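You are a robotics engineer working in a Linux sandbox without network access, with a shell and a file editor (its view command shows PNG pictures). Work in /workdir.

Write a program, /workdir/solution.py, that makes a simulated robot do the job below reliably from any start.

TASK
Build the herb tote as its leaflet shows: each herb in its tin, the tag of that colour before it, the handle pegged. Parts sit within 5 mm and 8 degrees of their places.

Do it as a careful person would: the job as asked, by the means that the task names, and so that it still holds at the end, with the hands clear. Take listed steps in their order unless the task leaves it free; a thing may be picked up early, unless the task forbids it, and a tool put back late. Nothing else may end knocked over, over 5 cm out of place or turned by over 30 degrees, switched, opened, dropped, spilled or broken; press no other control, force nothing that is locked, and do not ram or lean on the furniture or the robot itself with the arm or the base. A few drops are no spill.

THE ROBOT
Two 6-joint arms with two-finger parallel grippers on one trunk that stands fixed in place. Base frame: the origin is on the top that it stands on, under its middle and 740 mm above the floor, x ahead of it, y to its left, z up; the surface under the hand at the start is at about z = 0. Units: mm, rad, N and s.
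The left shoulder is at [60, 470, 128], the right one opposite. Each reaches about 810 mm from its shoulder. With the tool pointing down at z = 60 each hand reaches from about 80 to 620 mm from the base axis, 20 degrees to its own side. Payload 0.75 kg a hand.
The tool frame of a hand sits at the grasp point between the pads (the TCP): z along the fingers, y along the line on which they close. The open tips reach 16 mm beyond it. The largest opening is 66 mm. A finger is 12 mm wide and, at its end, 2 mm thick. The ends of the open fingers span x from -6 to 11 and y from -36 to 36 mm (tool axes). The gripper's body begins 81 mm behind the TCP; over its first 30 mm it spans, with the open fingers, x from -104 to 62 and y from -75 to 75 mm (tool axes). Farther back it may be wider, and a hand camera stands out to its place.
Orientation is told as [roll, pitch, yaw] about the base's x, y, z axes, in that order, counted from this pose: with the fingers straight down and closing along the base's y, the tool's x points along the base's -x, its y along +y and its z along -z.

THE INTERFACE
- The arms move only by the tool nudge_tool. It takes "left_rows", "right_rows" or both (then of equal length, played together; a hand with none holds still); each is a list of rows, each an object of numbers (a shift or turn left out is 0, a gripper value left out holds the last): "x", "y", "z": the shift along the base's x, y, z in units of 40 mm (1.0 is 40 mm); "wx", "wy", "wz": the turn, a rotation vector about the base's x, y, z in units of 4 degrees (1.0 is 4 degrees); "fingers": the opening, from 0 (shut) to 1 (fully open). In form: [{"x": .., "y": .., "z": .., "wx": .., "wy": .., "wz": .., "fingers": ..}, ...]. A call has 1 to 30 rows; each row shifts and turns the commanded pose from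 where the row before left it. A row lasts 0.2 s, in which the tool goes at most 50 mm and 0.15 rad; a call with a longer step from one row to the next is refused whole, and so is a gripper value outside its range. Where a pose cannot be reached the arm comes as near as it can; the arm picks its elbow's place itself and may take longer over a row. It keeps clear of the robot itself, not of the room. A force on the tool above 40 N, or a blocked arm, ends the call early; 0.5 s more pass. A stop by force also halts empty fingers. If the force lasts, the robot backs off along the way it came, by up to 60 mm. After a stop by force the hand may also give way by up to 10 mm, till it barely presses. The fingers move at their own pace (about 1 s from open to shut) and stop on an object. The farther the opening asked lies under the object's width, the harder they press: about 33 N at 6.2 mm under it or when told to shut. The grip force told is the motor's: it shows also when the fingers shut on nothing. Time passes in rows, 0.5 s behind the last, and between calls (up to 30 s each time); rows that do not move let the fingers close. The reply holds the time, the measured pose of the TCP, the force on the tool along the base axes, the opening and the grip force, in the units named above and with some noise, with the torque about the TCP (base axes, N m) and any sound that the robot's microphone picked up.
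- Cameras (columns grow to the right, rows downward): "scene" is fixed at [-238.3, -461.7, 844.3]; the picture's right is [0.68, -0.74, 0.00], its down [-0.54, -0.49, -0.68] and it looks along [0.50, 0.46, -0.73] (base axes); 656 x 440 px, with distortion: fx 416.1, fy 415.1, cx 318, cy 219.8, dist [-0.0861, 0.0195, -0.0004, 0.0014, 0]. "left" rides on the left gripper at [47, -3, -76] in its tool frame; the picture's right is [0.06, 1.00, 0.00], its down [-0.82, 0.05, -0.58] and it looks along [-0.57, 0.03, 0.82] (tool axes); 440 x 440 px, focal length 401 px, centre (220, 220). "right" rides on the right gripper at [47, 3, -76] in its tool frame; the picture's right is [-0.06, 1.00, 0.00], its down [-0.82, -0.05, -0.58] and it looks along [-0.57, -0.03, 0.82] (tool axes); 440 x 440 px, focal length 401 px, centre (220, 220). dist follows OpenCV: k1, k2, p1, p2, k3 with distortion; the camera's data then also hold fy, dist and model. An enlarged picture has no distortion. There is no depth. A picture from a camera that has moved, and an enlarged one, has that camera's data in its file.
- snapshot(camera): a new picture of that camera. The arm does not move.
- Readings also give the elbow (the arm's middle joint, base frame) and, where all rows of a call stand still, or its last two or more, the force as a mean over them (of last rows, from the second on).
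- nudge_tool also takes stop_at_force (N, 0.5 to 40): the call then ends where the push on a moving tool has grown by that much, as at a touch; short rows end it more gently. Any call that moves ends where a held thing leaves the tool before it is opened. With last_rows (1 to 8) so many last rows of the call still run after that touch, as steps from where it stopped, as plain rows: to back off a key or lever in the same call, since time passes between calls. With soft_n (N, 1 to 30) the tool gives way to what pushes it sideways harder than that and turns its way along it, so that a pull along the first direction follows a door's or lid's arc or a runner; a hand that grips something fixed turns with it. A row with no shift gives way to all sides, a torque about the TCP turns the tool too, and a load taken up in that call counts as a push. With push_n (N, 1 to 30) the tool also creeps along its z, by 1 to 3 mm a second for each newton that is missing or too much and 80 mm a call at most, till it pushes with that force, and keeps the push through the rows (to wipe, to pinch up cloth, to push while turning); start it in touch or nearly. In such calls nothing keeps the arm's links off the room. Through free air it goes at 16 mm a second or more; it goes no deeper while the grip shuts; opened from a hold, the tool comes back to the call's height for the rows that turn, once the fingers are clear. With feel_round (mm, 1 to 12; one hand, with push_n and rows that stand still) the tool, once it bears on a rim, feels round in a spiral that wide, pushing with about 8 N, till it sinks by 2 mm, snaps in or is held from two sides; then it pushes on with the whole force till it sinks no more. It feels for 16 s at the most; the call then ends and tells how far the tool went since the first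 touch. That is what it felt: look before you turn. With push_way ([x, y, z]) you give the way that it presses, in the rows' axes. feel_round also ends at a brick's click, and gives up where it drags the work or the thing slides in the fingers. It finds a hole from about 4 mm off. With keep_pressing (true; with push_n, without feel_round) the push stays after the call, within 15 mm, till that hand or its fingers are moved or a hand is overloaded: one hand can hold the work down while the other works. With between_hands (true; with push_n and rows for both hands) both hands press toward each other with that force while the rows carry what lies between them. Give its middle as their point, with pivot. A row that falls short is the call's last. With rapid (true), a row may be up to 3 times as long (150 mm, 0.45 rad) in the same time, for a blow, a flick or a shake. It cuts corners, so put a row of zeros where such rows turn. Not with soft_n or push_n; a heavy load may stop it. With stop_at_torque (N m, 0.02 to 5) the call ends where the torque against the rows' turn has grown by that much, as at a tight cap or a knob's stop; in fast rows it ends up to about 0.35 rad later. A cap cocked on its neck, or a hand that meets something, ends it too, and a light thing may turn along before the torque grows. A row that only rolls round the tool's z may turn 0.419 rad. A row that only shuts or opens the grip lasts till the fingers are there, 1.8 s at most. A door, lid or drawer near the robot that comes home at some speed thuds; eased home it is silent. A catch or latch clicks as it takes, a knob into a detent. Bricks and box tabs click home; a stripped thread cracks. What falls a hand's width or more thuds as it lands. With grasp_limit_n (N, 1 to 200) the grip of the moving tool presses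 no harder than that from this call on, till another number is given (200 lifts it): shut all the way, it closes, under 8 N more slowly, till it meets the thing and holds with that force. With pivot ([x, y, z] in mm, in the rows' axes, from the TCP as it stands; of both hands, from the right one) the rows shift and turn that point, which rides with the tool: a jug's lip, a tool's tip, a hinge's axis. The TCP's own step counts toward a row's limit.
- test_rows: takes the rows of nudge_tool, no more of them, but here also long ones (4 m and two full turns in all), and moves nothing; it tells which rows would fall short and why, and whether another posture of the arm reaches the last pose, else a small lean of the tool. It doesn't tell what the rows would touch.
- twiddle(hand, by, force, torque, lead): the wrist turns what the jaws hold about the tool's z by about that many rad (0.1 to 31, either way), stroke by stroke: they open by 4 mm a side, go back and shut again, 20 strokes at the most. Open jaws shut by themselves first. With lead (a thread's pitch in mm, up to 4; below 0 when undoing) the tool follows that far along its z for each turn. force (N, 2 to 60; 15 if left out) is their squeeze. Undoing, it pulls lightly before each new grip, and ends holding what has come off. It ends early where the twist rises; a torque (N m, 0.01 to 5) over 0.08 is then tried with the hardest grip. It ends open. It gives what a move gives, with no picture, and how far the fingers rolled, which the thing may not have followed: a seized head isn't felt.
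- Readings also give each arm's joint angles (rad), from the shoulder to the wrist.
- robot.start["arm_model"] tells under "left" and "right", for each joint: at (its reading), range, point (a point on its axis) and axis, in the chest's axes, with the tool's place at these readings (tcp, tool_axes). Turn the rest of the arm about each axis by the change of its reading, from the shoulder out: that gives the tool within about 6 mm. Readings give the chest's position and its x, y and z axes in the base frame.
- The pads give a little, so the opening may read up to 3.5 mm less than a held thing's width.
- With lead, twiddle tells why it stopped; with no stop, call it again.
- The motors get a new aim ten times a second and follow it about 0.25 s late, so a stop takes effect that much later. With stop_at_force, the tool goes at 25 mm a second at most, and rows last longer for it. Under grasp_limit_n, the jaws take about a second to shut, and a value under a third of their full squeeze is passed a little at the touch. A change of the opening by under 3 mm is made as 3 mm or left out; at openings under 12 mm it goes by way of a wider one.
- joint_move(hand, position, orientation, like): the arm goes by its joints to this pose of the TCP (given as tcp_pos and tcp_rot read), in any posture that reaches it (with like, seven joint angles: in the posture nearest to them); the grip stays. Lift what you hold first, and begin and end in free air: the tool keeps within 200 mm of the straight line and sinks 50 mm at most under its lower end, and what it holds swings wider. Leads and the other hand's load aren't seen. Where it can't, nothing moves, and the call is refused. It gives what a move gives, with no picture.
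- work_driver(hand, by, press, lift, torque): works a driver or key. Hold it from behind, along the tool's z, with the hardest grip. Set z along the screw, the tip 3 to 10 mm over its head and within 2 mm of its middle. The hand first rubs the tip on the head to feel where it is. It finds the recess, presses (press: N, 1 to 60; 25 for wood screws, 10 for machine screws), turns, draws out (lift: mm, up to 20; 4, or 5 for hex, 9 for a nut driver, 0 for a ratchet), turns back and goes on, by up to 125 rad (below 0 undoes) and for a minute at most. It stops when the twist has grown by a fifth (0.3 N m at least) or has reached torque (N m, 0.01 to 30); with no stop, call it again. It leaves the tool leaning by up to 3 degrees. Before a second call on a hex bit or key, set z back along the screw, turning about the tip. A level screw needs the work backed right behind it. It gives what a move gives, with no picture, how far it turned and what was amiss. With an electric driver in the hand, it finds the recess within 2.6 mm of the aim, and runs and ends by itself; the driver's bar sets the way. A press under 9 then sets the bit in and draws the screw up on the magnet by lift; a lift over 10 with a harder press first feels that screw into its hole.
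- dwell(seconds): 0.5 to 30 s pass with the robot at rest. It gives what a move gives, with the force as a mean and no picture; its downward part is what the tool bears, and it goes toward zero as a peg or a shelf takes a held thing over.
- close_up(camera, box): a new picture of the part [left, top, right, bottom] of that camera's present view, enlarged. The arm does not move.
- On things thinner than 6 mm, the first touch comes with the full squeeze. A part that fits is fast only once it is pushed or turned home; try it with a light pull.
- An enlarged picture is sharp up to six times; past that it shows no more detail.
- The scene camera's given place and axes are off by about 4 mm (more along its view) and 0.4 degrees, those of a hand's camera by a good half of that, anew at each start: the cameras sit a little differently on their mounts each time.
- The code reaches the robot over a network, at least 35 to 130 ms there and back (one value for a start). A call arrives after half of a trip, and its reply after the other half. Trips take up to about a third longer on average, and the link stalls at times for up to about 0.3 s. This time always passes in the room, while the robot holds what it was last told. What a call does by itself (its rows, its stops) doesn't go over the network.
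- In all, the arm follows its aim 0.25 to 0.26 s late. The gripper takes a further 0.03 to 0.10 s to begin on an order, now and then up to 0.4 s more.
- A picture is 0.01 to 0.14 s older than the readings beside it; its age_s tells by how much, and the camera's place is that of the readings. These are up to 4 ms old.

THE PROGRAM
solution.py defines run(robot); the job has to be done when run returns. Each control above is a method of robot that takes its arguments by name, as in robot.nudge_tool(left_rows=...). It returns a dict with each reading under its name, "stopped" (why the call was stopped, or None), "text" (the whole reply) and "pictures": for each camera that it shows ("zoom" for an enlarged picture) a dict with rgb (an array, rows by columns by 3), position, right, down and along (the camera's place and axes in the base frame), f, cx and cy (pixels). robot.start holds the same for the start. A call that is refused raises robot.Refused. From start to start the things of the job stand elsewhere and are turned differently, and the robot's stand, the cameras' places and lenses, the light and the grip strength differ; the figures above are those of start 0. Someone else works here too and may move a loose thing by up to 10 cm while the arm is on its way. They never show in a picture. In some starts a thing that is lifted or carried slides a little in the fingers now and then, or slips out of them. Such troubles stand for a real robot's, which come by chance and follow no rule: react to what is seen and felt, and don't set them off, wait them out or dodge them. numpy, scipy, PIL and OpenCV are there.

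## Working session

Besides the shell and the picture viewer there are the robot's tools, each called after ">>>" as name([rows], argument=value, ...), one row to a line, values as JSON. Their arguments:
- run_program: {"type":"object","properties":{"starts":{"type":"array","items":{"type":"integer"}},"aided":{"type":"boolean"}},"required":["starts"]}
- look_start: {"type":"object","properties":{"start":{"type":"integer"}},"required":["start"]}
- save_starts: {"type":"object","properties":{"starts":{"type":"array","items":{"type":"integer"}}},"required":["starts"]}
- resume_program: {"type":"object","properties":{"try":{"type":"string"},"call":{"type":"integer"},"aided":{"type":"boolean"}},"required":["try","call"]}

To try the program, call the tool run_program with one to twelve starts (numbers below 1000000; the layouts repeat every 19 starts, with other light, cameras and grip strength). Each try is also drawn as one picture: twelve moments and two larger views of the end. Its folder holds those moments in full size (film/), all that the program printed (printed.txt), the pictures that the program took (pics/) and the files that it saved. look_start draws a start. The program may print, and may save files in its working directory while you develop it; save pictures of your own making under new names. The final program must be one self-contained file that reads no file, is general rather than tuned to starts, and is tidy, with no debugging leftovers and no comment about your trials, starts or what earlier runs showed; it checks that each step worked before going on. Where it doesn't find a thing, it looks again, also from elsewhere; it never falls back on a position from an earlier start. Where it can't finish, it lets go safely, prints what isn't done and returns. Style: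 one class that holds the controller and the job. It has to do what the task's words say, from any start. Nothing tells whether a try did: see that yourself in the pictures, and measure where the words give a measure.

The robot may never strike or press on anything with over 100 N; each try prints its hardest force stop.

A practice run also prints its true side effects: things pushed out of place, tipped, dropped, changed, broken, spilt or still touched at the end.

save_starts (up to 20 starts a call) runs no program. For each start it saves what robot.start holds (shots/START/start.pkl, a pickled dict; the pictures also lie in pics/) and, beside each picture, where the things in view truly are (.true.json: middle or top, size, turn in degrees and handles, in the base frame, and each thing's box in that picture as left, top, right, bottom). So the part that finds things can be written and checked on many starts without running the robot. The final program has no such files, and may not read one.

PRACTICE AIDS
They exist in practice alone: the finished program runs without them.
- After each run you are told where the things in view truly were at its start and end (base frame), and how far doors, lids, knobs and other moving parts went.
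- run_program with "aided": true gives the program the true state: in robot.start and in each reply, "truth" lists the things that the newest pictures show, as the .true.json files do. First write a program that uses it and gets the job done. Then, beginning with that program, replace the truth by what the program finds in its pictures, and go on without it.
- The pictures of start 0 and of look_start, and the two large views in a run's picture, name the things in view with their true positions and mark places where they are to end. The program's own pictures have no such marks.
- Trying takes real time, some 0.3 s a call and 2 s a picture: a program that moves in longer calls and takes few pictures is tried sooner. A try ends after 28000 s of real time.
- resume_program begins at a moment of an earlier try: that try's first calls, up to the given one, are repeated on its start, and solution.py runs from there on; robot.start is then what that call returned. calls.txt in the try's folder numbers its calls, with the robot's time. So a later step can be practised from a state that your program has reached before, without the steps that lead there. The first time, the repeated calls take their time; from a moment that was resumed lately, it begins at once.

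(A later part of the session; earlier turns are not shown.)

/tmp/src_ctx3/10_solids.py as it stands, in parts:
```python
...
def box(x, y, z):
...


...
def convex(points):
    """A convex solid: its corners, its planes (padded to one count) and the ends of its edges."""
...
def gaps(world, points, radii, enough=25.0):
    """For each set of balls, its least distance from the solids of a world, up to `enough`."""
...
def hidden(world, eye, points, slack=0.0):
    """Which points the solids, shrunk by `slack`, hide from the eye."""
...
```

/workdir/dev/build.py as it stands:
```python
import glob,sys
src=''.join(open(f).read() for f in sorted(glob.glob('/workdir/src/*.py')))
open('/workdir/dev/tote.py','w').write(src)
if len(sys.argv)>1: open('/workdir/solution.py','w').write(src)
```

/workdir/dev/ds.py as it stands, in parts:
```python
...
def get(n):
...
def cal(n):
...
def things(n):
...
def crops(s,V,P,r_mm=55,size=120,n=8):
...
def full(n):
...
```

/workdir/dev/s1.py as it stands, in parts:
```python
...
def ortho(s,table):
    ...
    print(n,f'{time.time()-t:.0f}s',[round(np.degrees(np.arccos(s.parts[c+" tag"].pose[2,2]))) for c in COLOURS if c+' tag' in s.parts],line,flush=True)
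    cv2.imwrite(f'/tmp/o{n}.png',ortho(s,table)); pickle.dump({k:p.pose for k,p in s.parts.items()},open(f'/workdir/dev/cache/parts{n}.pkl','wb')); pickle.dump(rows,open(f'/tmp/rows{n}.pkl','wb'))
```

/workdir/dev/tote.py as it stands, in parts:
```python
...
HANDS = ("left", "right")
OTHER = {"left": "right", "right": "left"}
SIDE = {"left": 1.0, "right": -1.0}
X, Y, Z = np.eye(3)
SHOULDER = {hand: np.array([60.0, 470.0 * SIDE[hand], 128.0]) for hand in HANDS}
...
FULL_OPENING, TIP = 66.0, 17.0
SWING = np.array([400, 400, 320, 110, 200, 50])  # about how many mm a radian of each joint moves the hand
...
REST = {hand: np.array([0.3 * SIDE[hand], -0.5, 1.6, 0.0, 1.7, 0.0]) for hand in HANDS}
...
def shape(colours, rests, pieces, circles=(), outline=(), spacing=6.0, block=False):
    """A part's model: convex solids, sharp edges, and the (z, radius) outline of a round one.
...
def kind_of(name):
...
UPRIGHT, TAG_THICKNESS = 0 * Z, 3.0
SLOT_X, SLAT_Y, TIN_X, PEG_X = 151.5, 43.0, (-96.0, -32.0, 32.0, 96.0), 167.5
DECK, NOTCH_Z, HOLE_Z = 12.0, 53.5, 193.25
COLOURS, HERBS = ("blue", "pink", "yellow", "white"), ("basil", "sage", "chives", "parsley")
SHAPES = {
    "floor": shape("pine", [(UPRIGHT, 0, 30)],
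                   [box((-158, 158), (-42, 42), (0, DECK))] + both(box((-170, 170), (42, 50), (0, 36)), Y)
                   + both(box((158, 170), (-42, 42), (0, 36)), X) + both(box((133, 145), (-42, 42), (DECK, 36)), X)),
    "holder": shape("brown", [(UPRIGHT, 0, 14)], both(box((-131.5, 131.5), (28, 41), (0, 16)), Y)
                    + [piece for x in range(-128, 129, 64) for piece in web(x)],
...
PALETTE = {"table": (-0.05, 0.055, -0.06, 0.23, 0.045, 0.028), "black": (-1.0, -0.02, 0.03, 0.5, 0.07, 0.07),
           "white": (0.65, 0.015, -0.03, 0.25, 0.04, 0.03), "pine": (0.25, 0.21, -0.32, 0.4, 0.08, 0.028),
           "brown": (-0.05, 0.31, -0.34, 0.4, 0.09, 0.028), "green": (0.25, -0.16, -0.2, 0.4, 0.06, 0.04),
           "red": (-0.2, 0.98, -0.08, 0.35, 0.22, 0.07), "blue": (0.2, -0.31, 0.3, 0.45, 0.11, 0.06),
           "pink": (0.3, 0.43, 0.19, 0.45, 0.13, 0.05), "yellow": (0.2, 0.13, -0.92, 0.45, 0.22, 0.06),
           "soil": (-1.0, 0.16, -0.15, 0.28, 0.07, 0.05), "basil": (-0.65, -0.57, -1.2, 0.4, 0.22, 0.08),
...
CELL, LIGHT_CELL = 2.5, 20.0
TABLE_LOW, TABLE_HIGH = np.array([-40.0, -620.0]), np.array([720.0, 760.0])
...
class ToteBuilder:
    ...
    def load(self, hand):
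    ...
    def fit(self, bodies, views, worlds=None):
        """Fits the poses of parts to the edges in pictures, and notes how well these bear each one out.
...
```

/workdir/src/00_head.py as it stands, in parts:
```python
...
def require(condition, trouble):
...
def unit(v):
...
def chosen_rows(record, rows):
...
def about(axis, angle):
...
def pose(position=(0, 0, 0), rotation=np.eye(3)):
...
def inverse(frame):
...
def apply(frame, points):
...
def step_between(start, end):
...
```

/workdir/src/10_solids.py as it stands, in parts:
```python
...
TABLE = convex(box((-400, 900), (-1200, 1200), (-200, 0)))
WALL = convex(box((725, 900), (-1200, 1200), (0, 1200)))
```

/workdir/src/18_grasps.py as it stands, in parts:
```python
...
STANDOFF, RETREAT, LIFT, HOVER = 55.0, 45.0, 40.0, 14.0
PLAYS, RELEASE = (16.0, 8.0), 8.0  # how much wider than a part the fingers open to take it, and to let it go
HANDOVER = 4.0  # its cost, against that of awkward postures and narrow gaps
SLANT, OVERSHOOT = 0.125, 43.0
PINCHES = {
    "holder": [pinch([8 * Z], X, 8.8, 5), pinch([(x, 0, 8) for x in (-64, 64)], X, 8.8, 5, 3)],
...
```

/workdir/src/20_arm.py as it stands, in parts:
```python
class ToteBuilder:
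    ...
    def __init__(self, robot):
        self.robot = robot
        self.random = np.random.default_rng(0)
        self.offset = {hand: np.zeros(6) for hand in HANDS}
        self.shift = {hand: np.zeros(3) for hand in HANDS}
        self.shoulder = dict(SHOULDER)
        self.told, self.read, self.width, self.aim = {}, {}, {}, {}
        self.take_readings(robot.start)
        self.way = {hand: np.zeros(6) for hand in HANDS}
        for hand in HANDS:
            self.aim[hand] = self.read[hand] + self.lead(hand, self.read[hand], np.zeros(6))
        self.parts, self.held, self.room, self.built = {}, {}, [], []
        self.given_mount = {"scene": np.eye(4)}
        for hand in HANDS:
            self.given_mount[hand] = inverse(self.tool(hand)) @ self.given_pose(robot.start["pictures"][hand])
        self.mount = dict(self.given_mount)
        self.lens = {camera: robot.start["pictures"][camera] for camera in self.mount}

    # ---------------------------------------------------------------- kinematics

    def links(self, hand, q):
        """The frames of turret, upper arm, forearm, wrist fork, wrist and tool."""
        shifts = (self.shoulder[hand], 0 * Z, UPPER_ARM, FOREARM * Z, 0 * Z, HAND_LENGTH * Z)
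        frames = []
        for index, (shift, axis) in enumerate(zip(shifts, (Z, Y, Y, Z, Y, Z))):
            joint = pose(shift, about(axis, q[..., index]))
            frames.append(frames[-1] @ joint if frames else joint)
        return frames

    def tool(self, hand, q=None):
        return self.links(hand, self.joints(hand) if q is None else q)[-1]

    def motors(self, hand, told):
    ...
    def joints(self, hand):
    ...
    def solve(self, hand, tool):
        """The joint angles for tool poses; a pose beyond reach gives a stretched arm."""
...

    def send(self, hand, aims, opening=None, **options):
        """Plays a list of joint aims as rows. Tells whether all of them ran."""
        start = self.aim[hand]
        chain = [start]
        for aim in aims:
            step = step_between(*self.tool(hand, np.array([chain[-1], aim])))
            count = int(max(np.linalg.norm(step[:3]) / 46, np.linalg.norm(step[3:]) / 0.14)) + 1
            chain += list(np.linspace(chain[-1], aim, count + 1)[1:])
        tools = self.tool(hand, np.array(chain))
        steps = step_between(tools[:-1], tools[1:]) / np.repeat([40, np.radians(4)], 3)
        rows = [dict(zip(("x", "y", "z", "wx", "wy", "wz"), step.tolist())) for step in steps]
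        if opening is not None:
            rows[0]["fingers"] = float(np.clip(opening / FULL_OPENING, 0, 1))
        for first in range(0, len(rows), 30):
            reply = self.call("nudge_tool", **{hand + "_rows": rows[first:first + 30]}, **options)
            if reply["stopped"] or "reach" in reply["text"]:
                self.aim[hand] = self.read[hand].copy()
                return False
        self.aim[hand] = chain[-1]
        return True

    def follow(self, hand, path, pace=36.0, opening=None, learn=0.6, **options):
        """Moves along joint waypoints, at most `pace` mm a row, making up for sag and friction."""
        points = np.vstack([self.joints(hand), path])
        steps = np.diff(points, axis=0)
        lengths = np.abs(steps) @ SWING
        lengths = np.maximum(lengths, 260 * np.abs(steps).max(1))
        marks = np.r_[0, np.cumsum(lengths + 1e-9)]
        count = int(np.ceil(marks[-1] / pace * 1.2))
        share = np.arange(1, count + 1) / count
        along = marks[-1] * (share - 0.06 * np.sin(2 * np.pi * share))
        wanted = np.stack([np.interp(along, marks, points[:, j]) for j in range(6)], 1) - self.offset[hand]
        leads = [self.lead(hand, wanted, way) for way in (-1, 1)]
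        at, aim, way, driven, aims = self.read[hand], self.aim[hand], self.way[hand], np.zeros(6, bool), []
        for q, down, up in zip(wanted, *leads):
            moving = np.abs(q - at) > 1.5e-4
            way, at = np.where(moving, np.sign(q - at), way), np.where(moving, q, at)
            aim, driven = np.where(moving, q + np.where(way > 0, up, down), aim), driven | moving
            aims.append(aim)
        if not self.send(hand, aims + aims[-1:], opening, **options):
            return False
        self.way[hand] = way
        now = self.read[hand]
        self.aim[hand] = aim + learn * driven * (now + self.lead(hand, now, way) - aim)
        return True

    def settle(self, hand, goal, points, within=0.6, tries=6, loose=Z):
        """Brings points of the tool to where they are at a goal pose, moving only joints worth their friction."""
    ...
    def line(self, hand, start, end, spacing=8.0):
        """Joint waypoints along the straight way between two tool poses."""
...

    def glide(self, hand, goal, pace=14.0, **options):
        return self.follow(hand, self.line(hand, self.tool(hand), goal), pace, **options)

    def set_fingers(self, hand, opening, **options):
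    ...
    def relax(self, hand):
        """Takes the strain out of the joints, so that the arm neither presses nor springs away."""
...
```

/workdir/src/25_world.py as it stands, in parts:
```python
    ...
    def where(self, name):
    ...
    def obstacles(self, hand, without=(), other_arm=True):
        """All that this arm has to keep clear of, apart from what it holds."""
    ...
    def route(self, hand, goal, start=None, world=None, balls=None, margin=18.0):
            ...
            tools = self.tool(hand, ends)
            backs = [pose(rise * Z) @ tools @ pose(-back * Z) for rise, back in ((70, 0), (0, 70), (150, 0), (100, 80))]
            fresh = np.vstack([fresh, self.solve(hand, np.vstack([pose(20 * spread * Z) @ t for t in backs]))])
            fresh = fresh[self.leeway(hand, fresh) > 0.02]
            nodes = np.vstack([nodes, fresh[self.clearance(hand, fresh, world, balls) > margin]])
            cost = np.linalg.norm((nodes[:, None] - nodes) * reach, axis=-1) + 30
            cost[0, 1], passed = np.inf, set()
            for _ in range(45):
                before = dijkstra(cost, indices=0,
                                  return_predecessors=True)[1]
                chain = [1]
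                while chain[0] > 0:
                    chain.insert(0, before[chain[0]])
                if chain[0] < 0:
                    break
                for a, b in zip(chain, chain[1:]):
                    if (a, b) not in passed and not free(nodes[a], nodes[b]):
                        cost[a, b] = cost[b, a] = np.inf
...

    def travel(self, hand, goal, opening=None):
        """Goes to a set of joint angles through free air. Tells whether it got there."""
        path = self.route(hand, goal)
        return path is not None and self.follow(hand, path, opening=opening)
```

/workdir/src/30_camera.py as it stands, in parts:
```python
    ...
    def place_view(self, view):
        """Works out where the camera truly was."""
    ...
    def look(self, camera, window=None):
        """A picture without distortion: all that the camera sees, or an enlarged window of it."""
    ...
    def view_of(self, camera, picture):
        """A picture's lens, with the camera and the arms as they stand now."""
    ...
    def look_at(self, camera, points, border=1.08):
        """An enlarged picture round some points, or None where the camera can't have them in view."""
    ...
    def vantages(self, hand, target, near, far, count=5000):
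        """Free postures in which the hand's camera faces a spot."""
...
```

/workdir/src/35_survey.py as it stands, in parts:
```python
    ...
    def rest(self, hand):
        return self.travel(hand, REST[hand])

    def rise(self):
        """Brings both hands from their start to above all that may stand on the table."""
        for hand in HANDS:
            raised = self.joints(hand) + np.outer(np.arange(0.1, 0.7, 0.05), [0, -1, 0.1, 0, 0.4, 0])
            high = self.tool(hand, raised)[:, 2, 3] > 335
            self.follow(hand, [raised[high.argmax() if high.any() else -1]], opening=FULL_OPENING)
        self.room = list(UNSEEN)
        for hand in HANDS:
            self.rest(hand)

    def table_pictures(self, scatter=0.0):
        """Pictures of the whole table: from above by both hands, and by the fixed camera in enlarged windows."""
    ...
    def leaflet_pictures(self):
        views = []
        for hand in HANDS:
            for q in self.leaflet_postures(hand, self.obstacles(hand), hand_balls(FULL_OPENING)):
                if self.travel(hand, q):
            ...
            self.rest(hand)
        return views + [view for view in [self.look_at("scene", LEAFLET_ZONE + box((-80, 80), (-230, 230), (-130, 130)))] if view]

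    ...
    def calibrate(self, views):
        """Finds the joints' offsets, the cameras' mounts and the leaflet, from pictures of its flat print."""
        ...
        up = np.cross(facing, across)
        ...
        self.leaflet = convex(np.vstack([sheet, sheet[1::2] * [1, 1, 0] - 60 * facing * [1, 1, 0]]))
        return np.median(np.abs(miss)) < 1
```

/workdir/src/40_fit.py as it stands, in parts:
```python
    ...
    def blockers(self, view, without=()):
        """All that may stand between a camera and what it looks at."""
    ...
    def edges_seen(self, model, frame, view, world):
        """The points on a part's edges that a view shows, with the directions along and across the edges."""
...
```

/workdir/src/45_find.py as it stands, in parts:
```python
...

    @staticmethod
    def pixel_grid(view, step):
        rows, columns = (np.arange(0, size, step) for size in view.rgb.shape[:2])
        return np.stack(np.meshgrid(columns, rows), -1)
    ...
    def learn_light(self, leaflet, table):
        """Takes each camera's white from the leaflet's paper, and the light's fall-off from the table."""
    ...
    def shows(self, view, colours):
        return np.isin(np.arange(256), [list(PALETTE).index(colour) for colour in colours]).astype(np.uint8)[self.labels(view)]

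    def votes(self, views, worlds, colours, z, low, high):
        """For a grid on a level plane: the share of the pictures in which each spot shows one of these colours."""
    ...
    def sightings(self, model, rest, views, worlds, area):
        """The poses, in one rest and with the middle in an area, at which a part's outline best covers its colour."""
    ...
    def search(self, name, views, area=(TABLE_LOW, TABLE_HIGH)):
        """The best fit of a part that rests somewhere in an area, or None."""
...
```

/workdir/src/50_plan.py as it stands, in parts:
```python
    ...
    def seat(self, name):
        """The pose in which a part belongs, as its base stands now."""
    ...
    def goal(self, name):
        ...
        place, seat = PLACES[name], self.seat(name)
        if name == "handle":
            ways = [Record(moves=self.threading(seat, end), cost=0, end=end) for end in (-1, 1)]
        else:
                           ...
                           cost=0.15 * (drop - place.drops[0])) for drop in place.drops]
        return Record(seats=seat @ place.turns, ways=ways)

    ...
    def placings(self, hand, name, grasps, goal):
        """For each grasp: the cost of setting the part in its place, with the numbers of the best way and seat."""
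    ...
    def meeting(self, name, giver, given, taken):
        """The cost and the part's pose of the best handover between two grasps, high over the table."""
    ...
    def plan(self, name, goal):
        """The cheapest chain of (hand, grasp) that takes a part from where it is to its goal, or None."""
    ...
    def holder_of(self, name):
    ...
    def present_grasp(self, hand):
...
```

```bash
cd /workdir && python3 - <<'E'
def sub(f,a,b,n=1):
    s=open(f).read(); assert a in s,(f,a); open(f,'w').write(s.replace(a,b) if n==0 else s.replace(a,b,n))
A='src/20_arm.py'
sub(A,"def send(self, hand, aims, opening=None, **options):","def send(self, hand, aims):")
sub(A,"""        if opening is not None:
            rows[0]["fingers"] = float(np.clip(opening / FULL_OPENING, 0, 1))
""","")
sub(A,"rows[first:first + 30]}, **options)","rows[first:first + 30]})")
sub(A,"pace=36.0, opening=None, learn=0.6, **options):","pace=36.0, learn=0.6):")
sub(A,"aims + aims[-1:], opening, **options)","aims + aims[-1:])")
sub(A,"pace=14.0, **options):","pace=14.0, learn=0.6):")
sub(A,"goal), pace, **options)","goal), pace, learn)")
W='src/25_world.py'
sub(W,"def travel(self, hand, goal, opening=None):","def travel(self, hand, goal):")
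sub(W,"self.follow(hand, path, opening=opening)","self.follow(hand, path)")
sub(W,"""                before = dijkstra(cost, indices=0,
                                  return_predecessors=True)[1]""","""                before = dijkstra(cost, indices=0, return_predecessors=True)[1]""")
S='src/35_survey.py'
sub(S,"else -1]], opening=FULL_OPENING)","else -1]])")
sub(S,"box((-80, 80), (-230, 230), (-130, 130))","box((-80, 80), (-260, 300), (-130, 130))")
sub(S,'''        return self.travel(hand, REST[hand])
''','''        """Takes an empty hand out of the way."""
        if hand not in self.held and np.abs(self.joints(hand) - REST[hand]).max() > 0.1:
            self.travel(hand, REST[hand])
''')
sub(S,"""        return np.median(np.abs(miss)) < 1
""",'''        for hand in HANDS:
            change = self.motors(hand, self.told[hand]) - self.read[hand]
            self.read[hand], self.aim[hand] = self.read[hand] + change, self.aim[hand] + change
        return np.median(np.abs(miss)) < 1

    def level(self, views):
        """Shifts each arm and the fixed camera so that all see the tote's floor at one place, flat on the table."""
        floor = self.parts["floor"]
        across = unit(floor.pose[:3, 1] * [1, 1, 0]) * np.sign(floor.pose[:2, 1] @ floor.pose[:2, 3])
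        floor.pose = pose(floor.pose[:3, 3] * [1, 1, 0], np.c_[np.cross(across, Z), across, Z])
        for camera in self.mount:
            own, body = [view for view in views if view.camera == camera], self.body("floor", floor.pose, 2.5, 0.005)
            self.fit([body], own)
            if body.support > 0.45 and body.seen > 100:
                change = floor.pose[:3, 3] - body.pose[:3, 3]
                if camera in HANDS:
                    self.shoulder[camera] = self.shoulder[camera] + change
                else:
                    self.mount[camera] = pose(change @ own[0].given[:3, :3]) @ self.mount[camera]
        for view in views:
            self.place_view(view)
''')
sub('src/10_solids.py',"WALL = convex(box((725, 900), (-1200, 1200), (0, 1200)))\n","""WALL = convex(box((725, 900), (-1200, 1200), (0, 1200)))
UNSEEN = [convex(box((370, 900), (-1200, 1200), (0, 285))), convex(box((-100, 900), (-1200, 1200), (0, 175)))]
OUTSKIRTS = [convex(box((200, 900), y, (0, 290))) for y in ((-1200, -640), (780, 1200))]
""")
F='src/45_find.py'
sub(F,"[list(PALETTE).index(colour) for colour in colours]","[[*PALETTE, None].index(colour) for colour in colours]")
s=open(F).read().rstrip()+'''

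    def strangers(self, views):
        """Boxes round what stands on the table and is no part of the kit."""
        worlds, colours = [self.blockers(view) for view in views], [*PALETTE, None][2:]
        levels = np.array([12, 40, 70, 100, 130, 160])
        solid = np.array([self.votes(views, worlds, colours, z, TABLE_LOW, TABLE_HIGH) for z in levels]) > 0.62
        count, blobs = cv2.connectedComponents(cv2.morphologyEx(np.uint8(solid[0]), cv2.MORPH_OPEN, np.ones((8, 8))))
        boxes = []
        for number in range(1, count):
            cells = np.float32(np.argwhere(blobs == number)[:, ::-1])
            middle, size, angle = cv2.minAreaRect(cells)
            corners = TABLE_LOW + CELL * cv2.boxPoints((middle, np.add(size, 4), angle))
            top = levels[np.cumprod(solid[:, blobs == number].sum(1) > 12).sum() - 1] + 30
            boxes.append(convex(np.vstack([np.c_[corners, np.full(4, z)] for z in (0, top)])))
        return boxes
'''
open(F,'w').write(s)
P='src/50_plan.py'
s=open(P).read()
a=s.index('        if name == "handle":\n            ways'); b=s.index("        return Record(seats=seat @ place.turns")
s=s[:a]+"        ways = [Record(moves=seat @ way.moves @ inverse(seat), cost=way.cost) for way in place.ways]\n"+s[b:]
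s=s[:s.index("\n    @staticmethod\n    def threading")]
open(P,'w').write(s)
sub('src/18_grasps.py',"SLANT, OVERSHOOT = 0.125, 43.0\n","")
E
cat > src/19_places.py <<'E'


# -------------------------------------------------------------------- the leaflet

def stage(spots, mouths, end, hover, back=Z, start=np.eye(4)):
    """A straight push, against the direction `back`, of a part whose spots have to fit into openings.

    Distances count from the pose `start`: the part waits at `hover`, meets an opening at each mouth and stops at `end`.
    """
    return Record(spots=np.array(spots, float), mouths=mouths, end=end, hover=hover, back=back, start=start)


def way_in(stages, cost=0.0):
    moves = [each.start @ pose(distance * each.back) for each in stages
             for distance in (each.hover, each.mouths[0], (each.mouths[0] + each.end) / 2, each.end)]
    return Record(stages=stages, moves=np.array([pose(35 * Z) @ moves[0]] + moves), cost=cost)


def lowering(spots, mouths, drops):
    """The ways of a part that goes straight down and may be let go at any of these heights."""
    return [way_in([stage(spots, mouths, drop, mouths[0] + HOVER)], 0.15 * (drop - drops[0])) for drop in drops]


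def threading(end):
    """The handle goes slanted over one board into the other's hole, is levelled, and is drawn back into the first."""
    hole = pose((end * SLOT_X, 0, 1.25))
    slanted = hole @ pose(rotation=about(Y, end * SLANT)) @ pose(-end * SLOT_X * X)
    return way_in([stage([end * 182 * X], (38.5,), -45, 50, -end * X, slanted),
                   stage([-end * 182 * X], (38.5,), 0, 45, end * X, pose(1.25 * Z))])


def fitting(base, at, play, turns, ways, feature=(0, 0, 0)):
    """Where a part belongs: at a spot of its base, or midway between the same feature of two bases.

    It has so much play there, and looks the same after any of the turns.
    """
    return Record(base=base, at=np.array(at, float), play=play, turns=pose(rotation=turns), ways=ways,
                  feature=np.array(feature, float))


SLANT = 0.125
ONE_WAY, TWO_WAYS, ANY_WAY = (about(Z, np.arange(count) * 2 * np.pi / count) for count in (1, 2, 24))
BOARDS = ("board 1", "board 2")
PLACES = {"holder": fitting(("floor",), DECK * Z, 1, TWO_WAYS, lowering([-120 * X, 120 * X], (24,), (0, 3)))}
for name, x in zip(BOARDS, (-SLOT_X, SLOT_X)):
    PLACES[name] = fitting(("floor",), (x, 0, DECK), 0.5, TWO_WAYS, lowering([-25 * Y, 25 * Y], (24,), (0,)))
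for colour, x in zip(COLOURS, TIN_X):
    PLACES[colour + " tin"] = fitting(("holder",), x * X, 1.5, ANY_WAY, lowering([0 * Z], (16,), (0, 6)))
for herb, colour in zip(HERBS, COLOURS):
    PLACES[herb] = fitting((colour + " tin",), 2 * Z, 1.5, ANY_WAY, lowering([0 * Z], (78,), (22, 28, 36, 46)))
for name, y in (("slat 1", SLAT_Y), ("slat 2", -SLAT_Y)):
    PLACES[name] = fitting(BOARDS, -12 * Z, 0.5, TWO_WAYS,
                           lowering([(x, 0, 8) for x in (-SLOT_X, SLOT_X)], (32.5, 20.5), (0, 7, 14)), (0, y, NOTCH_Z))
for colour, x in zip(COLOURS, TIN_X):
    PLACES[colour + " tag"] = fitting(("slat 2",), (x, -5.25, 32.2), 1.2, ONE_WAY, lowering([(0, 5, -10)], (21, 13), (0, 5)))
PLACES["handle"] = fitting(BOARDS, -1.25 * Z, 0.8, np.vstack([TWO_WAYS, TWO_WAYS @ about(X, np.pi)]),
                           [threading(-1), threading(1)], HOLE_Z * Z)
for name, x in (("peg 1", -PEG_X), ("peg 2", PEG_X)):
    PLACES[name] = fitting(("handle",), (x, 0, -11), 0.6, ANY_WAY, lowering([0 * Z], (18,), (0, 5, 10)))
SEARCH_ORDER = ["board 1", "board 2", "slat 1", "slat 2", "holder", "handle", "stand", "rack", "rail"] + [
    name for name in PLACES if name.endswith(("tin", "tag")) or name in HERBS or name.startswith("peg")]


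E
cat > src/55_track.py <<'E'

    # ---------------------------------------------------------------- keeping track of the parts

    def glance(self, points):
        """Pictures of some points by all the cameras that face them as they stand."""
        return [view for view in (self.look_at(camera, points) for camera in self.mount) if view]

    def visit(self, hand, q, points):
        """The picture, if any, that an empty hand gets of some points from a posture."""
        if not self.travel(hand, q):
            return []
        if self.width[hand] < FULL_OPENING - 3:
            self.set_fingers(hand, FULL_OPENING)
        return [view for view in [self.look_at(hand, points)] if view]

    def free_hands(self, spot):
        return sorted((hand for hand in HANDS if hand not in self.held), key=lambda hand: -SIDE[hand] * spot[1])

    def surroundings(self, name, spots):
        corners = apply(self.where(name), self.parts[name].shape.corners)
        corners = corners[np.linalg.norm(corners - spots[:, None], axis=-1).min(0) < 240]
        return np.vstack([corners] + [spot + box(*[(-40, 40)] * 3) for spot in spots])

    def insight(self, view, names, worlds, spots):
        """How firmly a view fixes a part, or the first against the others, at each spot: inverse covariances."""
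        firm = []
        for name, world in zip(names, worlds):
            points, _, across = self.edges_seen(self.parts[name].shape, self.where(name), view, world)
            weight = 1 / (1 + ((points - spots[:, None]) ** 2).sum(-1) / 45 ** 2)
            firm.append(np.einsum("sn,na,nb->sab", weight, across, across) + 1e-3 * np.eye(3))
        doubt = np.linalg.inv(firm[0]) + (np.linalg.inv(sum(firm[1:])) if firm[1:] else 0)
        return np.linalg.inv(doubt + 0.3 ** 2 * np.eye(3))

    def observe(self, names, spots, error, loose=0 * Z):
        """Pictures from as many places as it takes to measure a part, or one against others, with so small an error."""
        region, squash = self.surroundings(names[0], spots), np.eye(3) - 0.7 * np.outer(loose, loose)
        centre, near = (region.min(0) + region.max(0)) / 2, np.clip(1.15 * np.linalg.norm(np.ptp(region, axis=0)), 180, 400)

        def doubt(known):
            return np.sqrt(np.linalg.eigvalsh(squash @ np.linalg.inv(known) @ squash)[:, -1].mean())

        def gain(view):
            return self.insight(view, names, [self.blockers(view, [name]) for name in names], spots)

        views = self.glance(region)
        known = sum(map(gain, views), np.tile(np.eye(3) / 9, (len(spots), 1, 1)))
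        for hand in self.free_hands(centre):
            if doubt(known) < error:
                break
            postures, lens = self.vantages(hand, centre, near, near + 170)[:36], self.view_of(hand, self.lens[hand])
            worlds = [self.obstacles(hand, [name]) for name in names]
            gains = [self.insight(Record(**{**vars(lens), "pose": eye}), names, worlds, spots)
                     for eye in self.tool(hand, postures) @ self.mount[hand]]
            for _ in range(min(3, len(gains))):
                costs = [doubt(known + more) for more in gains] + 3e-5 * np.abs(postures - self.joints(hand)) @ SWING
                best = np.argmin(costs)
                if doubt(known) < error or doubt(known + gains[best]) > 0.95 * doubt(known):
                    break
                gains[best] = 0
                for view in self.visit(hand, postures[best], region):
                    views.append(view)
                    known = known + gain(view)
            if len(self.held) < 1 and doubt(known) > 2 * error:
                self.rest(hand)
            else:
                break
        return views

    def tracked(self, name, leeway=1.0):
        """A part as a body to be fitted, with the doubt that goes with how it is held or rests."""
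        hand, size = self.holder_of(name), self.parts[name].shape.size.max()
        if hand:
            body = self.body(name, self.where(name), 2 * leeway, min(0.1, 5 / size + 0.01) * leeway)
            body.pivot = apply(self.tool(hand), 10 * Z)
        else:
            tilt = 2.5 / size if name != "floor" else 0.003
            body = self.body(name, self.where(name), 1.5 * leeway, np.array([tilt, tilt, 2.5 / size]) * leeway)
        return body

    def note(self, name, frame, without=()):
        """Takes a measured pose for true. What is built moves with the floor."""
        hand = self.holder_of(name)
        if hand:
            self.held[hand].grip = inverse(self.tool(hand)) @ frame
        if name == "floor":
            for other in set(self.built) - set(without):
                self.parts[other].pose = frame @ inverse(self.where(name)) @ self.parts[other].pose
        self.parts[name].pose = frame

    def measure(self, names, views, leeway=1.0):
        """Updates the poses of parts from pictures. Tells whether these bear out the first part."""
        for wider in (1, 2.5):
            bodies = [self.tracked(name, leeway * wider) for name in names]
            self.fit(bodies, views)
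            good = [body for body in bodies if body.support > 0.42 and body.seen > 12]
            if len(good) == sum(body.seen > 12 for body in bodies):
                break
        for body in good:
            self.note(body.name, body.pose, [body.name for body in good])
        return any(body is bodies[0] for body in good)

    def look_round(self, centre, radius, count):
        """Pictures of a patch of the table, from sides as unlike as can be."""
        region, near = centre + box((-radius, radius), (-radius, radius), (-20, 20)), np.clip(2.6 * radius, 180, 400)
        views, ways = [view for view in [self.look_at("scene", region)] if view], [-Z]
        for hand in self.free_hands(centre):
            if len(ways) <= count:
                self.rest(OTHER[hand])
                postures, world = self.vantages(hand, centre, near, near + 110), self.obstacles(hand)
                eyes = (self.tool(hand, postures) @ self.mount[hand])[:, :3, 3]
                clear = [not hidden(world, eye, centre[None] + 45 * unit(eye - centre))[0] for eye in eyes]
                sides = unit(eyes - centre)
                fitness = np.where(clear & (sides[:, 2] > 0.4), 0.5 * sides[:, 2], -9) if len(eyes) else np.zeros(0)
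                while len(ways) <= count and (fitness > 0).any():
                    best = np.argmax(fitness + np.linalg.norm(sides[:, None] - ways, axis=-1).min(1))
                    fitness[best], fresh = -9, self.visit(hand, postures[best], region)
                    views, ways = views + fresh, ways + [sides[best]] * len(fresh)
        return views

    def find(self, name, views, centre=None, radius=0):
        """Searches pictures for a part, round a spot or all over the table. Tells whether it is there."""
        area = (TABLE_LOW, TABLE_HIGH) if centre is None else (centre[:2] - radius, centre[:2] + radius)
        body = self.search(name, views, area)
        if body is None or body.support < 0.46 or body.merit < 0.04:
            return False
        self.parts.setdefault(name, Record(shape=body.model, pose=body.pose))
        self.note(name, body.pose)
        return True

    def middle(self, name):
        return apply(self.where(name), self.parts[name].shape.middle)

    def locate(self, name):
        """Makes sure where a loose part lies now, and searches ever wider if it is gone."""
        if name in self.parts:
            centre = self.middle(name)
            if name.endswith("tag"):
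                if self.find(name, self.look_round(centre, 40, 4), centre, 20):
                    return
            elif self.measure([name], self.observe([name], centre[None], 0.45)):
                return
            self.parts.pop(name)
            if self.find(name, self.look_round(centre, 130 + SHAPES[kind_of(name)].size[0] / 4, 6), centre, 140):
                return self.locate(name) if name.endswith("tag") else None
        require(self.find(name, self.table_pictures(40)), "it was not found")
E
cat > src/60_handle.py <<'E'

    # ---------------------------------------------------------------- taking, passing and placing

    def approach(self, hand, tool):
        """Travels to a tool pose, with the other hand out of the way."""
        self.rest(OTHER[hand])
        goal = self.solve(hand, tool)
        require(any(self.travel(hand, goal) for _ in range(3)), "no free way was found")

    def grasp(self, name, hand, grasp):
        """Shuts a hand on a part, steering by its own camera."""
        def tool_at(back):
            return self.where(name) @ grasp.tool @ pose(-back * Z)

        opening, tips = min(grasp.width + getattr(grasp, "play", PLAYS[0]), FULL_OPENING), 12 * Z[None]
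        if opening < self.width[hand]:
            self.set_fingers(hand, opening)
        self.approach(hand, tool_at(STANDOFF))
        if abs(opening - self.width[hand]) > 2:
            self.set_fingers(hand, opening)
        for back in (STANDOFF, 20):
            if back < STANDOFF:
                self.glide(hand, tool_at(back))
            self.settle(hand, tool_at(back), tips, 1.5 if back < STANDOFF else 4, 3)
            views = [view for view in [self.look(hand)] if view]
            body = self.tracked(name)
            self.fit([body], views)
            require(body.support > 0.35 or body.seen < 25, "it has moved")
            if body.support > 0.45 and body.seen > 12:
                self.note(name, body.pose)
        self.settle(hand, tool_at(20), tips, 0.8, 4, tool_at(0)[:3, 2])
        self.glide(hand, tool_at(0), 10)
        self.settle(hand, tool_at(0), tips, 1.0, 4, 0 * Z)
        self.set_fingers(hand, 0, grasp_limit_n=GRIP.get(kind_of(name).split()[-1], 200))
        if abs(self.width[hand] + 1.5 - grasp.width) > min(5, 0.5 * grasp.width + 0.5):
            self.let_go(hand, opening)
            require(False, "the fingers missed it")
        return Record(name=name, grip=inverse(self.tool(hand)) @ self.where(name), width=grasp.width, told=self.width[hand])

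    def let_go(self, hand, opening=None):
        """Opens a hand and draws it back."""
        hold = self.held.get(hand)
        if hold:
            self.relax(hand)
            self.parts[hold.name].pose, opening = self.where(hold.name), hold.width + RELEASE
            del self.held[hand]
        self.set_fingers(hand, opening)
        self.glide(hand, self.tool(hand) @ pose(-RETREAT * Z))

    def check_hold(self, hand):
        hold = self.held[hand]
        if self.width[hand] < hold.told - min(6, 0.6 * hold.width):
            self.parts[hold.name].pose = self.where(hold.name)
            self.parts[hold.name].pose[2, 3] -= self.middle(hold.name)[2] - 20
            del self.held[hand]
            self.set_fingers(hand, hold.width + RELEASE)
            require(False, "it slipped out of the fingers")

    def pick(self, name, hand, grasp):
        self.held[hand] = self.grasp(name, hand, grasp)
        if name in self.built:
            self.built.remove(name)
        self.glide(hand, pose(LIFT * Z) @ self.tool(hand))
        self.check_hold(hand)

    def hand_over(self, name, taker, grasp):
        giver = OTHER[taker]
        frame = self.meeting(name, giver, chosen_rows(self.present_grasp(giver), 0), grasp)[1]
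        require(frame is not None, "the hands could not meet")
        self.approach(giver, frame @ inverse(self.held[giver].grip))
        self.check_hold(giver)
        require(self.measure([name], self.observe([name], self.middle(name)[None], 0.4), 1.5), "it was lost from sight")
        hold = self.grasp(name, taker, grasp)
        self.let_go(giver)
        self.held[taker] = hold
        self.check_hold(taker)

    def put(self, name, hand):
        """Carries a part to its place in the tote, fits it in and lets go."""
        place, hold = PLACES[name], self.held[hand]
        cost, (way, turn) = self.placings(hand, name, self.present_grasp(hand), self.goal(name))
        require(np.isfinite(cost[0]), "it sat badly in the fingers")
        way, hold.grip = place.ways[way[0]], hold.grip @ inverse(place.turns[turn[0]])
        self.approach(hand, self.seat(name) @ way.moves[0] @ inverse(hold.grip))
        for stage in way.stages:
            require(any(self.insert(name, hand, stage) for _ in range(4)), "it would not go in")
        self.let_go(hand)
        self.parts[name].pose = pose(-way.stages[-1].end * Z) @ self.parts[name].pose
        self.built.append(name)

    def insert(self, name, hand, stage):
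        """One try at a stage of a part's way: measures, aims at each opening and pushes. Tells whether it went in."""
        place, hold = PLACES[name], self.held[hand]
        names = list(dict.fromkeys((name, *place.base, "floor")))
        back = (self.seat(name) @ stage.start)[:3, :3] @ stage.back

        def tool_at(distance):
            return self.seat(name) @ stage.start @ pose(distance * stage.back) @ inverse(hold.grip)

        def spots():
            return apply(self.where(name), stage.spots)

        def still_to_go():
            return (apply(inverse(self.seat(name) @ stage.start), spots()) - stage.spots) @ stage.back

        def aim_at(distance, within):
            self.glide(hand, tool_at(distance))
            self.settle(hand, tool_at(distance), apply(hold.grip, stage.spots), within, 8, back)

        def push_to(distance):
            for scrub in (0, 1.0, 1.8):
                while still_to_go().mean() > distance + 1 and self.advance(
                        hand, tool_at(max(still_to_go().mean() - 8, distance - 1)), back, scrub) > 2:
                    scrub = 0
                self.check_hold(hand)
                self.measure(names, self.glance(self.surroundings(name, spots())))
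                if still_to_go().max() < distance + 3:
                    return True
            return False

        for _ in range(3):
            aim_at(stage.hover, 2.5)
            self.check_hold(hand)
            before = tool_at(stage.hover)
            views = self.observe(names[:len(place.base) + 1], spots(), 0.15 + 0.25 * place.play, back)
            require(self.measure(names, views), "it was lost from sight")
            if np.linalg.norm(step_between(before, tool_at(stage.hover)) * np.repeat([1, 60], 3)) < 6:
                break
        for mouth in stage.mouths:
            aim_at(mouth + 2.5, 0.5 * place.play)
            if not push_to(max(mouth - 7, stage.end)):
                return False
        return push_to(stage.end)

    def advance(self, hand, goal, back, scrub):
        """Pushes toward a nearby tool pose, rubbing in circles so wide. Tells how far the tool got."""
        start, side = self.tool(hand), unit(np.cross(back, self.random.normal(size=3)))
        path = self.line(hand, start, goal, 3)
        if scrub:
            angles = np.linspace(0, 6 * np.pi, 25)
            aside = scrub * np.sin(angles / 6)[:, None] ** 0.5 * (about(back, angles) @ side)
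            path = np.vstack([path, self.solve(hand, pose(aside) @ goal)])
        self.follow(hand, path, 5, learn=0)
        return (start - self.tool(hand))[:3, 3] @ back

    def carry(self, name, goal):
        """Picks a part up, unless it is held, and passes it on till a hand can take it to its goal. Gives that hand."""
        chain = self.plan(name, goal)
        require(chain, "no way to hold it was found")
        for number, (hand, grasp) in enumerate(chain.steps):
            if number:
                self.hand_over(name, hand, grasp)
            elif hand not in self.held:
                self.pick(name, hand, grasp)
        return hand
E
cat > src/70_job.py <<'E'

    # ---------------------------------------------------------------- the job

    def take_stock(self):
        """Calibrates on the leaflet, then finds the parts and what else stands on the table."""
        self.rise()
        leaflet = self.leaflet_pictures()
        if not self.calibrate(leaflet):
            leaflet += self.leaflet_pictures()
            require(self.calibrate(leaflet), "the leaflet was not found")
        views = self.table_pictures()
        self.learn_light(leaflet, views)
        self.locate_floor(views)
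        for name in SEARCH_ORDER:
            carried = {"stand": "board", "rack": "slat"}.get(name)
            spots = [self.middle(other) for other in self.parts if kind_of(other) == carried]
            self.find(name, views, np.mean(spots, 0) if spots else None, 50)
        self.room = [self.leaflet] + OUTSKIRTS + self.strangers(views)

    def locate_floor(self, views):
        require(self.find("floor", views), "the floor was not found")
        self.level(views)

    def misfit(self, name):
        """How far a part is from its place: the shift of its middle, and its turn."""
        model, seats = self.parts[name].shape, self.seat(name) @ PLACES[name].turns
        frame = self.where(name)
        turns = np.linalg.norm(step_between(seats, frame)[:, 3:], axis=1)
        turn = np.arccos(min(1, seats[0, :3, 2] @ frame[:3, 2])) if len(model.outline) else turns.min()
        return np.linalg.norm(self.middle(name) - apply(seats[turns.argmin()], model.middle)), turn

    def is_home(self, name):
        names = list(dict.fromkeys((name, *PLACES[name].base, "floor")))
        views = self.observe(names[:len(PLACES[name].base) + 1], self.middle(name)[None], 0.5)
        shift, turn = self.misfit(name) if self.measure(names, views) else (np.inf, 0)
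        return shift < 3.5 and turn < 0.09

    def install(self, name):
        if not self.holder_of(name):
            self.locate(name)
        self.put(name, self.carry(name, self.goal(name)))
        require(self.is_home(name), "it did not come to rest in its place")
E
cat >> src/18_grasps.py <<'E'
GRIP = {"tin": 20, **dict.fromkeys(HERBS, 15)}  # the squeeze in N for what is soft
E
python3 dev/build.py; cd dev; cat > t.py <<'E'
from ds import *
from s1 import ortho
ims=[]
for n in map(int,sys.argv[1:]):
    s,table,leaf,scene=cal(n); V=table+scene; t=time.time()
    s.locate_floor(V); print(n,{h:(s.shoulder[h]-SHOULDER[h]).round(1) for h in HANDS})
    for name in SEARCH_ORDER:
        carried = {"stand": "board", "rack": "slat"}.get(name)
        spots = [s.middle(other) for other in s.parts if kind_of(other) == carried]
        if not s.find(name, V, np.mean(spots, 0) if spots else None, 50): print('missing',name)
    t1=time.time(); B=s.strangers(V); print(round(t1-t),round(time.time()-t1,1),[(b.corners.mean(0)*[1,1,2]).round().astype(int).tolist() for b in B])
    print({k:round(apply(p.pose,p.shape.corners)[:,2].min(),1).item() for k,p in s.parts.items()})
    im=ortho(s,table)
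    for b in B: cv2.polylines(im,[cv2.convexHull(np.int32(np.c_[760-b.corners[:,1],730-b.corners[:,0]]/1.5))],True,(0,0,255),2)
    cv2.imwrite(f'/tmp/o{n}.png',im)
E
export OMP_NUM_THREADS=1; python3 t.py 21 35 > /tmp/a.txt 2>&1 & python3 t.py 28 34; wait; cat /tmp/a.txt; python3 -c "
import cv2,numpy as np
I=[cv2.resize(cv2.imread(f'/tmp/o{n}.png'),None,fx=.8,fy=.8,interpolation=cv2.INTER_AREA) for n in (21,35,28,34)]
cv2.imwrite('/workdir/view/a.png',np.vstack([np.hstack(I[:2]),np.hstack(I[2:])]))"
```

```text
28 {'left': array([-0. , -0.1,  0.3]), 'right': array([0.3, 0.1, 0. ])}
25 1.7 [[415, -606, 190], [636, -604, 190], [330, -482, 190], [501, -559, 100], [510, -470, 130], [501, -388, 100], [441, 70, 190], [445, 201, 190], [539, 231, 190], [538, 289, 190], [410, 319, 130], [285, 406, 190], [371, 535, 190], [278, 470, 190], [268, 521, 190], [272, 590, 190], [266, 649, 70], [179, 742, 190], [574, 741, 100], [668, 745, 190]]
{'floor': 0.0, 'board 1': 3.9, 'board 2': 3.9, 'slat 1': 4.3, 'slat 2': 4.3, 'holder': -1.7, 'handle': 12.2, 'stand': -0.9, 'rack': -1.9, 'rail': -0.8, 'blue tin': 0.5, 'pink tin': 0.2, 'yellow tin': -0.5, 'white tin': 0.2, 'basil': 1.9, 'sage': 0.9, 'chives': 0.9, 'parsley': 1.7, 'blue tag': 1.4, 'pink tag': 0.8, 'yellow tag': -0.7, 'white tag': -5.4, 'peg 1': 0.1, 'peg 2': 0.4}
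34 {'left': array([ 0.1,  0.4, -2.1]), 'right': array([ 0.9, -0.5, -2.3])}
missing white tin
23 1.6 [[280, -570, 190], [708, -382, 190], [449, -539, 100], [395, -84, 190], [443, 30, 190], [390, 39, 190], [412, 152, 190], [310, 322, 190], [691, 455, 190], [525, 359, 100], [301, 455, 190], [199, 669, 190], [655, 669, 190]]
{'floor': 0.0, 'board 1': 4.9, 'board 2': 5.0, 'slat 1': 5.6, 'slat 2': 5.3, 'holder': -1.6, 'handle': 18.8, 'stand': 1.0, 'rack': 0.8, 'rail': 1.4, 'blue tin': -0.2, 'pink tin': 0.8, 'yellow tin': -1.0, 'basil': 1.6, 'sage': 0.7, 'chives': 1.8, 'parsley': 1.6, 'blue tag': 1.9, 'pink tag': 1.4, 'yellow tag': -2.6, 'white tag': 3.4, 'peg 1': 1.9, 'peg 2': 1.3}
21 {'left': array([ 0.4, -0.4, -2.4]), 'right': array([-0.5,  0.4, -2.4])}
27 1.9 [[258, -611, 190], [331, -595, 190], [406, -610, 70], [501, -590, 100], [430, -142, 190], [474, -145, 190], [346, -109, 42], [441, -15, 190], [350, 55, 190], [450, 114, 190], [551, 156, 190], [368, 337, 190], [316, 281, 100], [256, 279, 100], [286, 311, 130], [590, 458, 42], [58, 661, 190], [371, 660, 190]]
{'floor': 0.0, 'board 1': 5.0, 'board 2': 5.2, 'slat 1': 5.8, 'slat 2': 5.7, 'holder': -2.0, 'handle': 19.2, 'stand': 0.4, 'rack': 0.7, 'rail': 0.5, 'blue tin': 1.9, 'pink tin': 0.1, 'yellow tin': -0.6, 'white tin': 2.4, 'basil': 1.7, 'sage': 0.7, 'chives': 2.7, 'parsley': 2.2, 'blue tag': -0.1, 'pink tag': 1.7, 'yellow tag': -0.7, 'white tag': -0.1, 'peg 1': 1.2, 'peg 2': 1.4}
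35 {'left': array([-0.2, -0.3, -1.9]), 'right': array([ 0.8,  0.2, -1.6])}
25 1.6 [[572, -605, 190], [668, -599, 190], [336, -477, 190], [504, -556, 100], [514, -471, 130], [505, -385, 100], [435, 88, 190], [431, 207, 190], [344, 276, 190], [438, 324, 190], [301, 384, 100], [364, 524, 190], [229, 441, 190], [374, 650, 42], [294, 748, 70], [38, 752, 100], [159, 752, 100], [699, 755, 190]]
{'floor': 0.0, 'board 1': 6.1, 'board 2': 5.9, 'slat 1': 4.5, 'slat 2': 4.9, 'holder': 0.8, 'handle': 17.4, 'stand': 1.1, 'rack': -0.1, 'rail': 1.4, 'blue tin': -1.1, 'pink tin': -0.2, 'yellow tin': -0.1, 'white tin': -0.6, 'basil': -1.2, 'sage': 1.2, 'chives': -0.8, 'parsley': -0.5, 'blue tag': 0.4, 'pink tag': 1.8, 'yellow tag': 1.2, 'white tag': -4.2, 'peg 1': 1.3, 'peg 2': 0.9}
```

View /workdir/view/a.png

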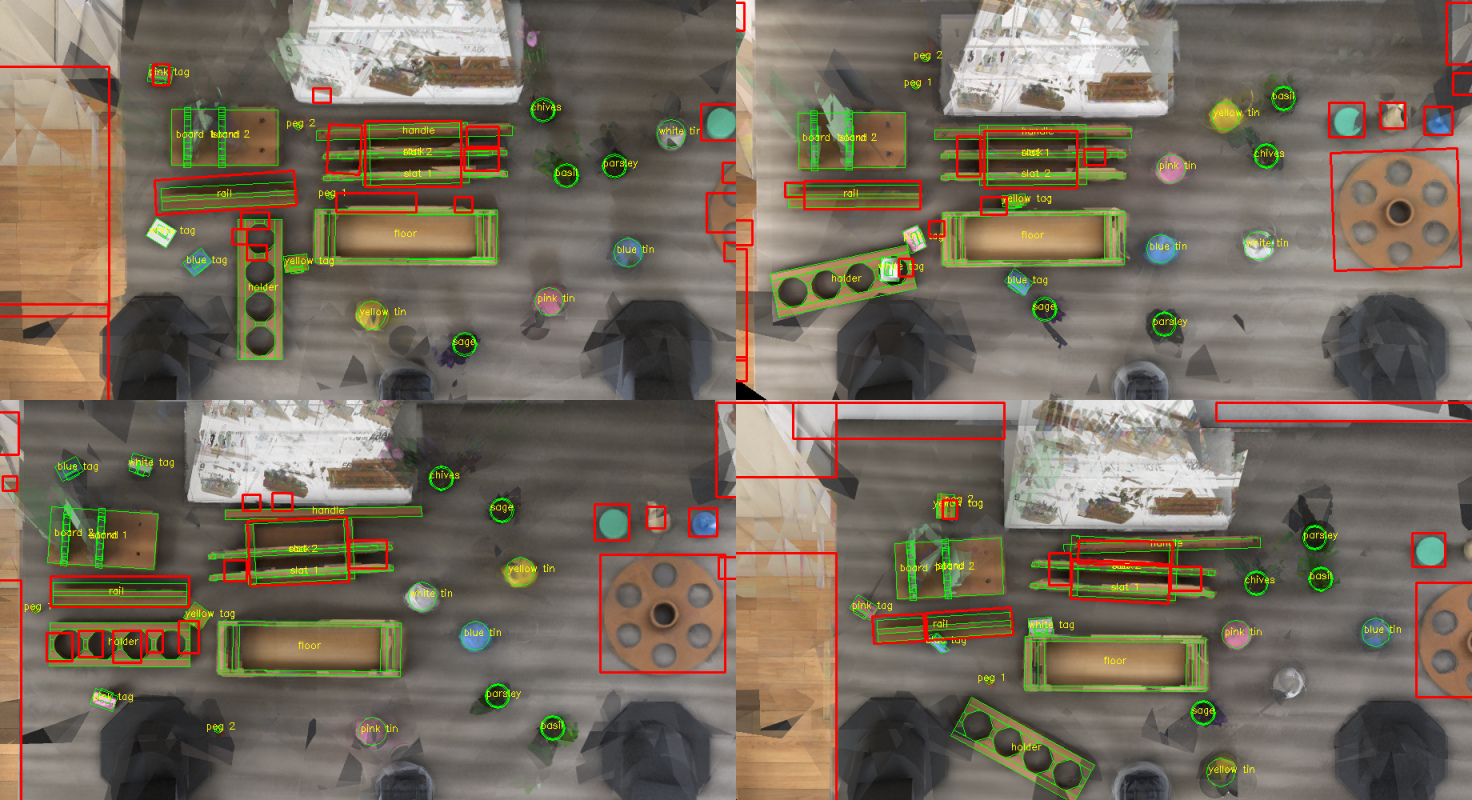

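```bash
cd /workdir && python3 - <<'E'
F='src/45_find.py'
s=open(F).read()
s=s[:s.index("    def strangers")]+'''    def strangers(self, views):
        """Boxes round the things on the table that are no part of the kit."""
        worlds, known = [self.blockers(view) for view in views], self.obstacles("left", other_arm=False)
        known.planes[known.high[:, 2] <= 0, :, 3] = 1e6
        solid = self.votes(views, worlds, [*PALETTE, None][2:], 12, TABLE_LOW, TABLE_HIGH) > 0.6
        spots = TABLE_LOW + CELL * np.argwhere(solid)[:, ::-1]
        solid[solid] = gaps(known, np.c_[spots, np.full(len(spots), 12)][:, None], 0, 30) > 25
        count, blobs = cv2.connectedComponents(cv2.morphologyEx(np.uint8(solid), cv2.MORPH_OPEN, np.ones((8, 8))))
        boxes = []
        for number in range(1, count):
            middle, size, angle = cv2.minAreaRect(np.float32(np.argwhere(blobs == number)[:, ::-1]))
            corners = TABLE_LOW + CELL * cv2.boxPoints((middle, np.add(size, 4), angle))
            boxes.append(convex(np.vstack([np.c_[corners, np.full(4, z)] for z in (0, CLUTTER_HEIGHT)])))
        return boxes
'''
open(F,'w').write(s)
def sub(f,a,b,n=1):
    s=open(f).read(); assert a in s,(f,a); open(f,'w').write(s.replace(a,b) if n==0 else s.replace(a,b,n))
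sub('src/10_solids.py',"OUTSKIRTS = [convex(box((200, 900), y, (0, 290))) for y in ((-1200, -640), (780, 1200))]\n","OUTSKIRTS = [convex(box((200, 900), y, (0, 290))) for y in ((-1200, -640), (780, 1200))]\nCLUTTER_HEIGHT = 75.0\n")
sub('src/70_job.py',"        self.room = [self.leaflet] + OUTSKIRTS + self.strangers(views)","        self.room = [self.leaflet] + OUTSKIRTS\n        self.room += self.strangers(views)")
E
python3 dev/build.py; cd dev; cat > t.py <<'E'
from ds import *
for n in (34,38,21,28,30):
    s,table,leaf,scene=cal(n); V=table+scene
    s.parts={k:Record(shape=SHAPES[kind_of(k)],pose=P) for k,P in pickle.load(open(f'/workdir/dev/cache/parts{n}.pkl','rb')).items() if k!='white tin'}
    m=SHAPES['white tin']; W=[s.blockers(v) for v in V]
    for lev in (14,40,60):
      row=[]
      for c,f in s.sightings(m,(UPRIGHT,0,lev),V,W,(TABLE_LOW,TABLE_HIGH))[:3]:
        b=s.body('white tin',f,(4,4,2.5),(.006,.006,.1)); s.fit([b],V,[W]); row.append(f'{c:.2f} {f[:2,3].round()} s{b.support:.2f} n{b.seen}')
      print(n,lev,row)
    if n in (34,38):
        P=[t['centre'] for t in things(n) if t['kind']=='white tin']; print(P)
        P=P[0] if P else (250,-280,40)
        cv2.imwrite(f'/tmp/w{n}.png',np.hstack(crops(s,V,P,n=6)))
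cv2.imwrite('/workdir/view/a.png',np.vstack([cv2.imread(f'/tmp/w{n}.png') for n in (34,38)]))
E
python3 t.py
```

```text
34 14 ['0.42 [715. 280.] s0.05 n175', '0.36 [ 712. -170.] s0.08 n191', '0.36 [ 198. -278.] s0.74 n521']
34 40 ['0.57 [495.   5.] s0.28 n479', '0.52 [498. 142.] s0.23 n494', '0.51 [492. 232.] s0.28 n408']
34 60 ['0.46 [500. 232.] s0.29 n377', '0.43 [502. 142.] s0.22 n491', '0.42 [505.   8.] s0.29 n460']
[]
38 14 ['0.41 [710. 290.] s0.06 n163', '0.38 [498.   5.] s0.26 n630', '0.38 [ 492. -135.] s0.28 n684']
38 40 ['0.51 [490.   5.] s0.30 n649', '0.50 [492. 142.] s0.21 n632', '0.46 [498. 235.] s0.20 n536']
38 60 ['0.41 [505. 220.] s0.23 n278', '0.37 [690. 300.] s0.07 n198', '0.36 [470.  -8.] s0.29 n678']
[]
21 14 ['0.46 [ 480. -500.] s0.70 n434', '0.39 [545. 578.] s0.13 n364', '0.34 [295. 458.] s0.19 n694']
21 40 ['0.49 [ 532. -158.] s0.26 n656', '0.49 [548. -42.] s0.25 n395', '0.47 [545.  88.] s0.20 n678']
21 60 ['0.35 [ 510. -132.] s0.25 n632', '0.35 [555. 110.] s0.20 n657', '0.34 [550. 192.] s0.19 n469']
28 14 ['0.63 [358. -32.] s0.72 n839', '0.44 [ 570. -618.] s0.22 n287', '0.38 [662. 742.] s0.27 n231']
28 40 ['0.52 [348. -45.] s0.26 n861', '0.51 [545. 155.] s0.28 n534', '0.48 [550. 378.] s0.25 n432']
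28 60 ['0.44 [338. -52.] s0.22 n868', '0.39 [ 632. -602.] s0.15 n241', '0.39 [558. 388.] s0.22 n257']
30 14 ['0.39 [118. 252.] s0.14 n418', '0.39 [ 108. -168.] s0.74 n422', '0.35 [528. -80.] s0.26 n591']
30 40 ['0.47 [ 515. -192.] s0.26 n552', '0.47 [532. -80.] s0.24 n556', '0.46 [528.  52.] s0.23 n405']
30 60 ['0.39 [ 498. -172.] s0.23 n679', '0.38 [ 90. 285.] s0.11 n399', '0.38 [530. 148.] s0.24 n399']
```

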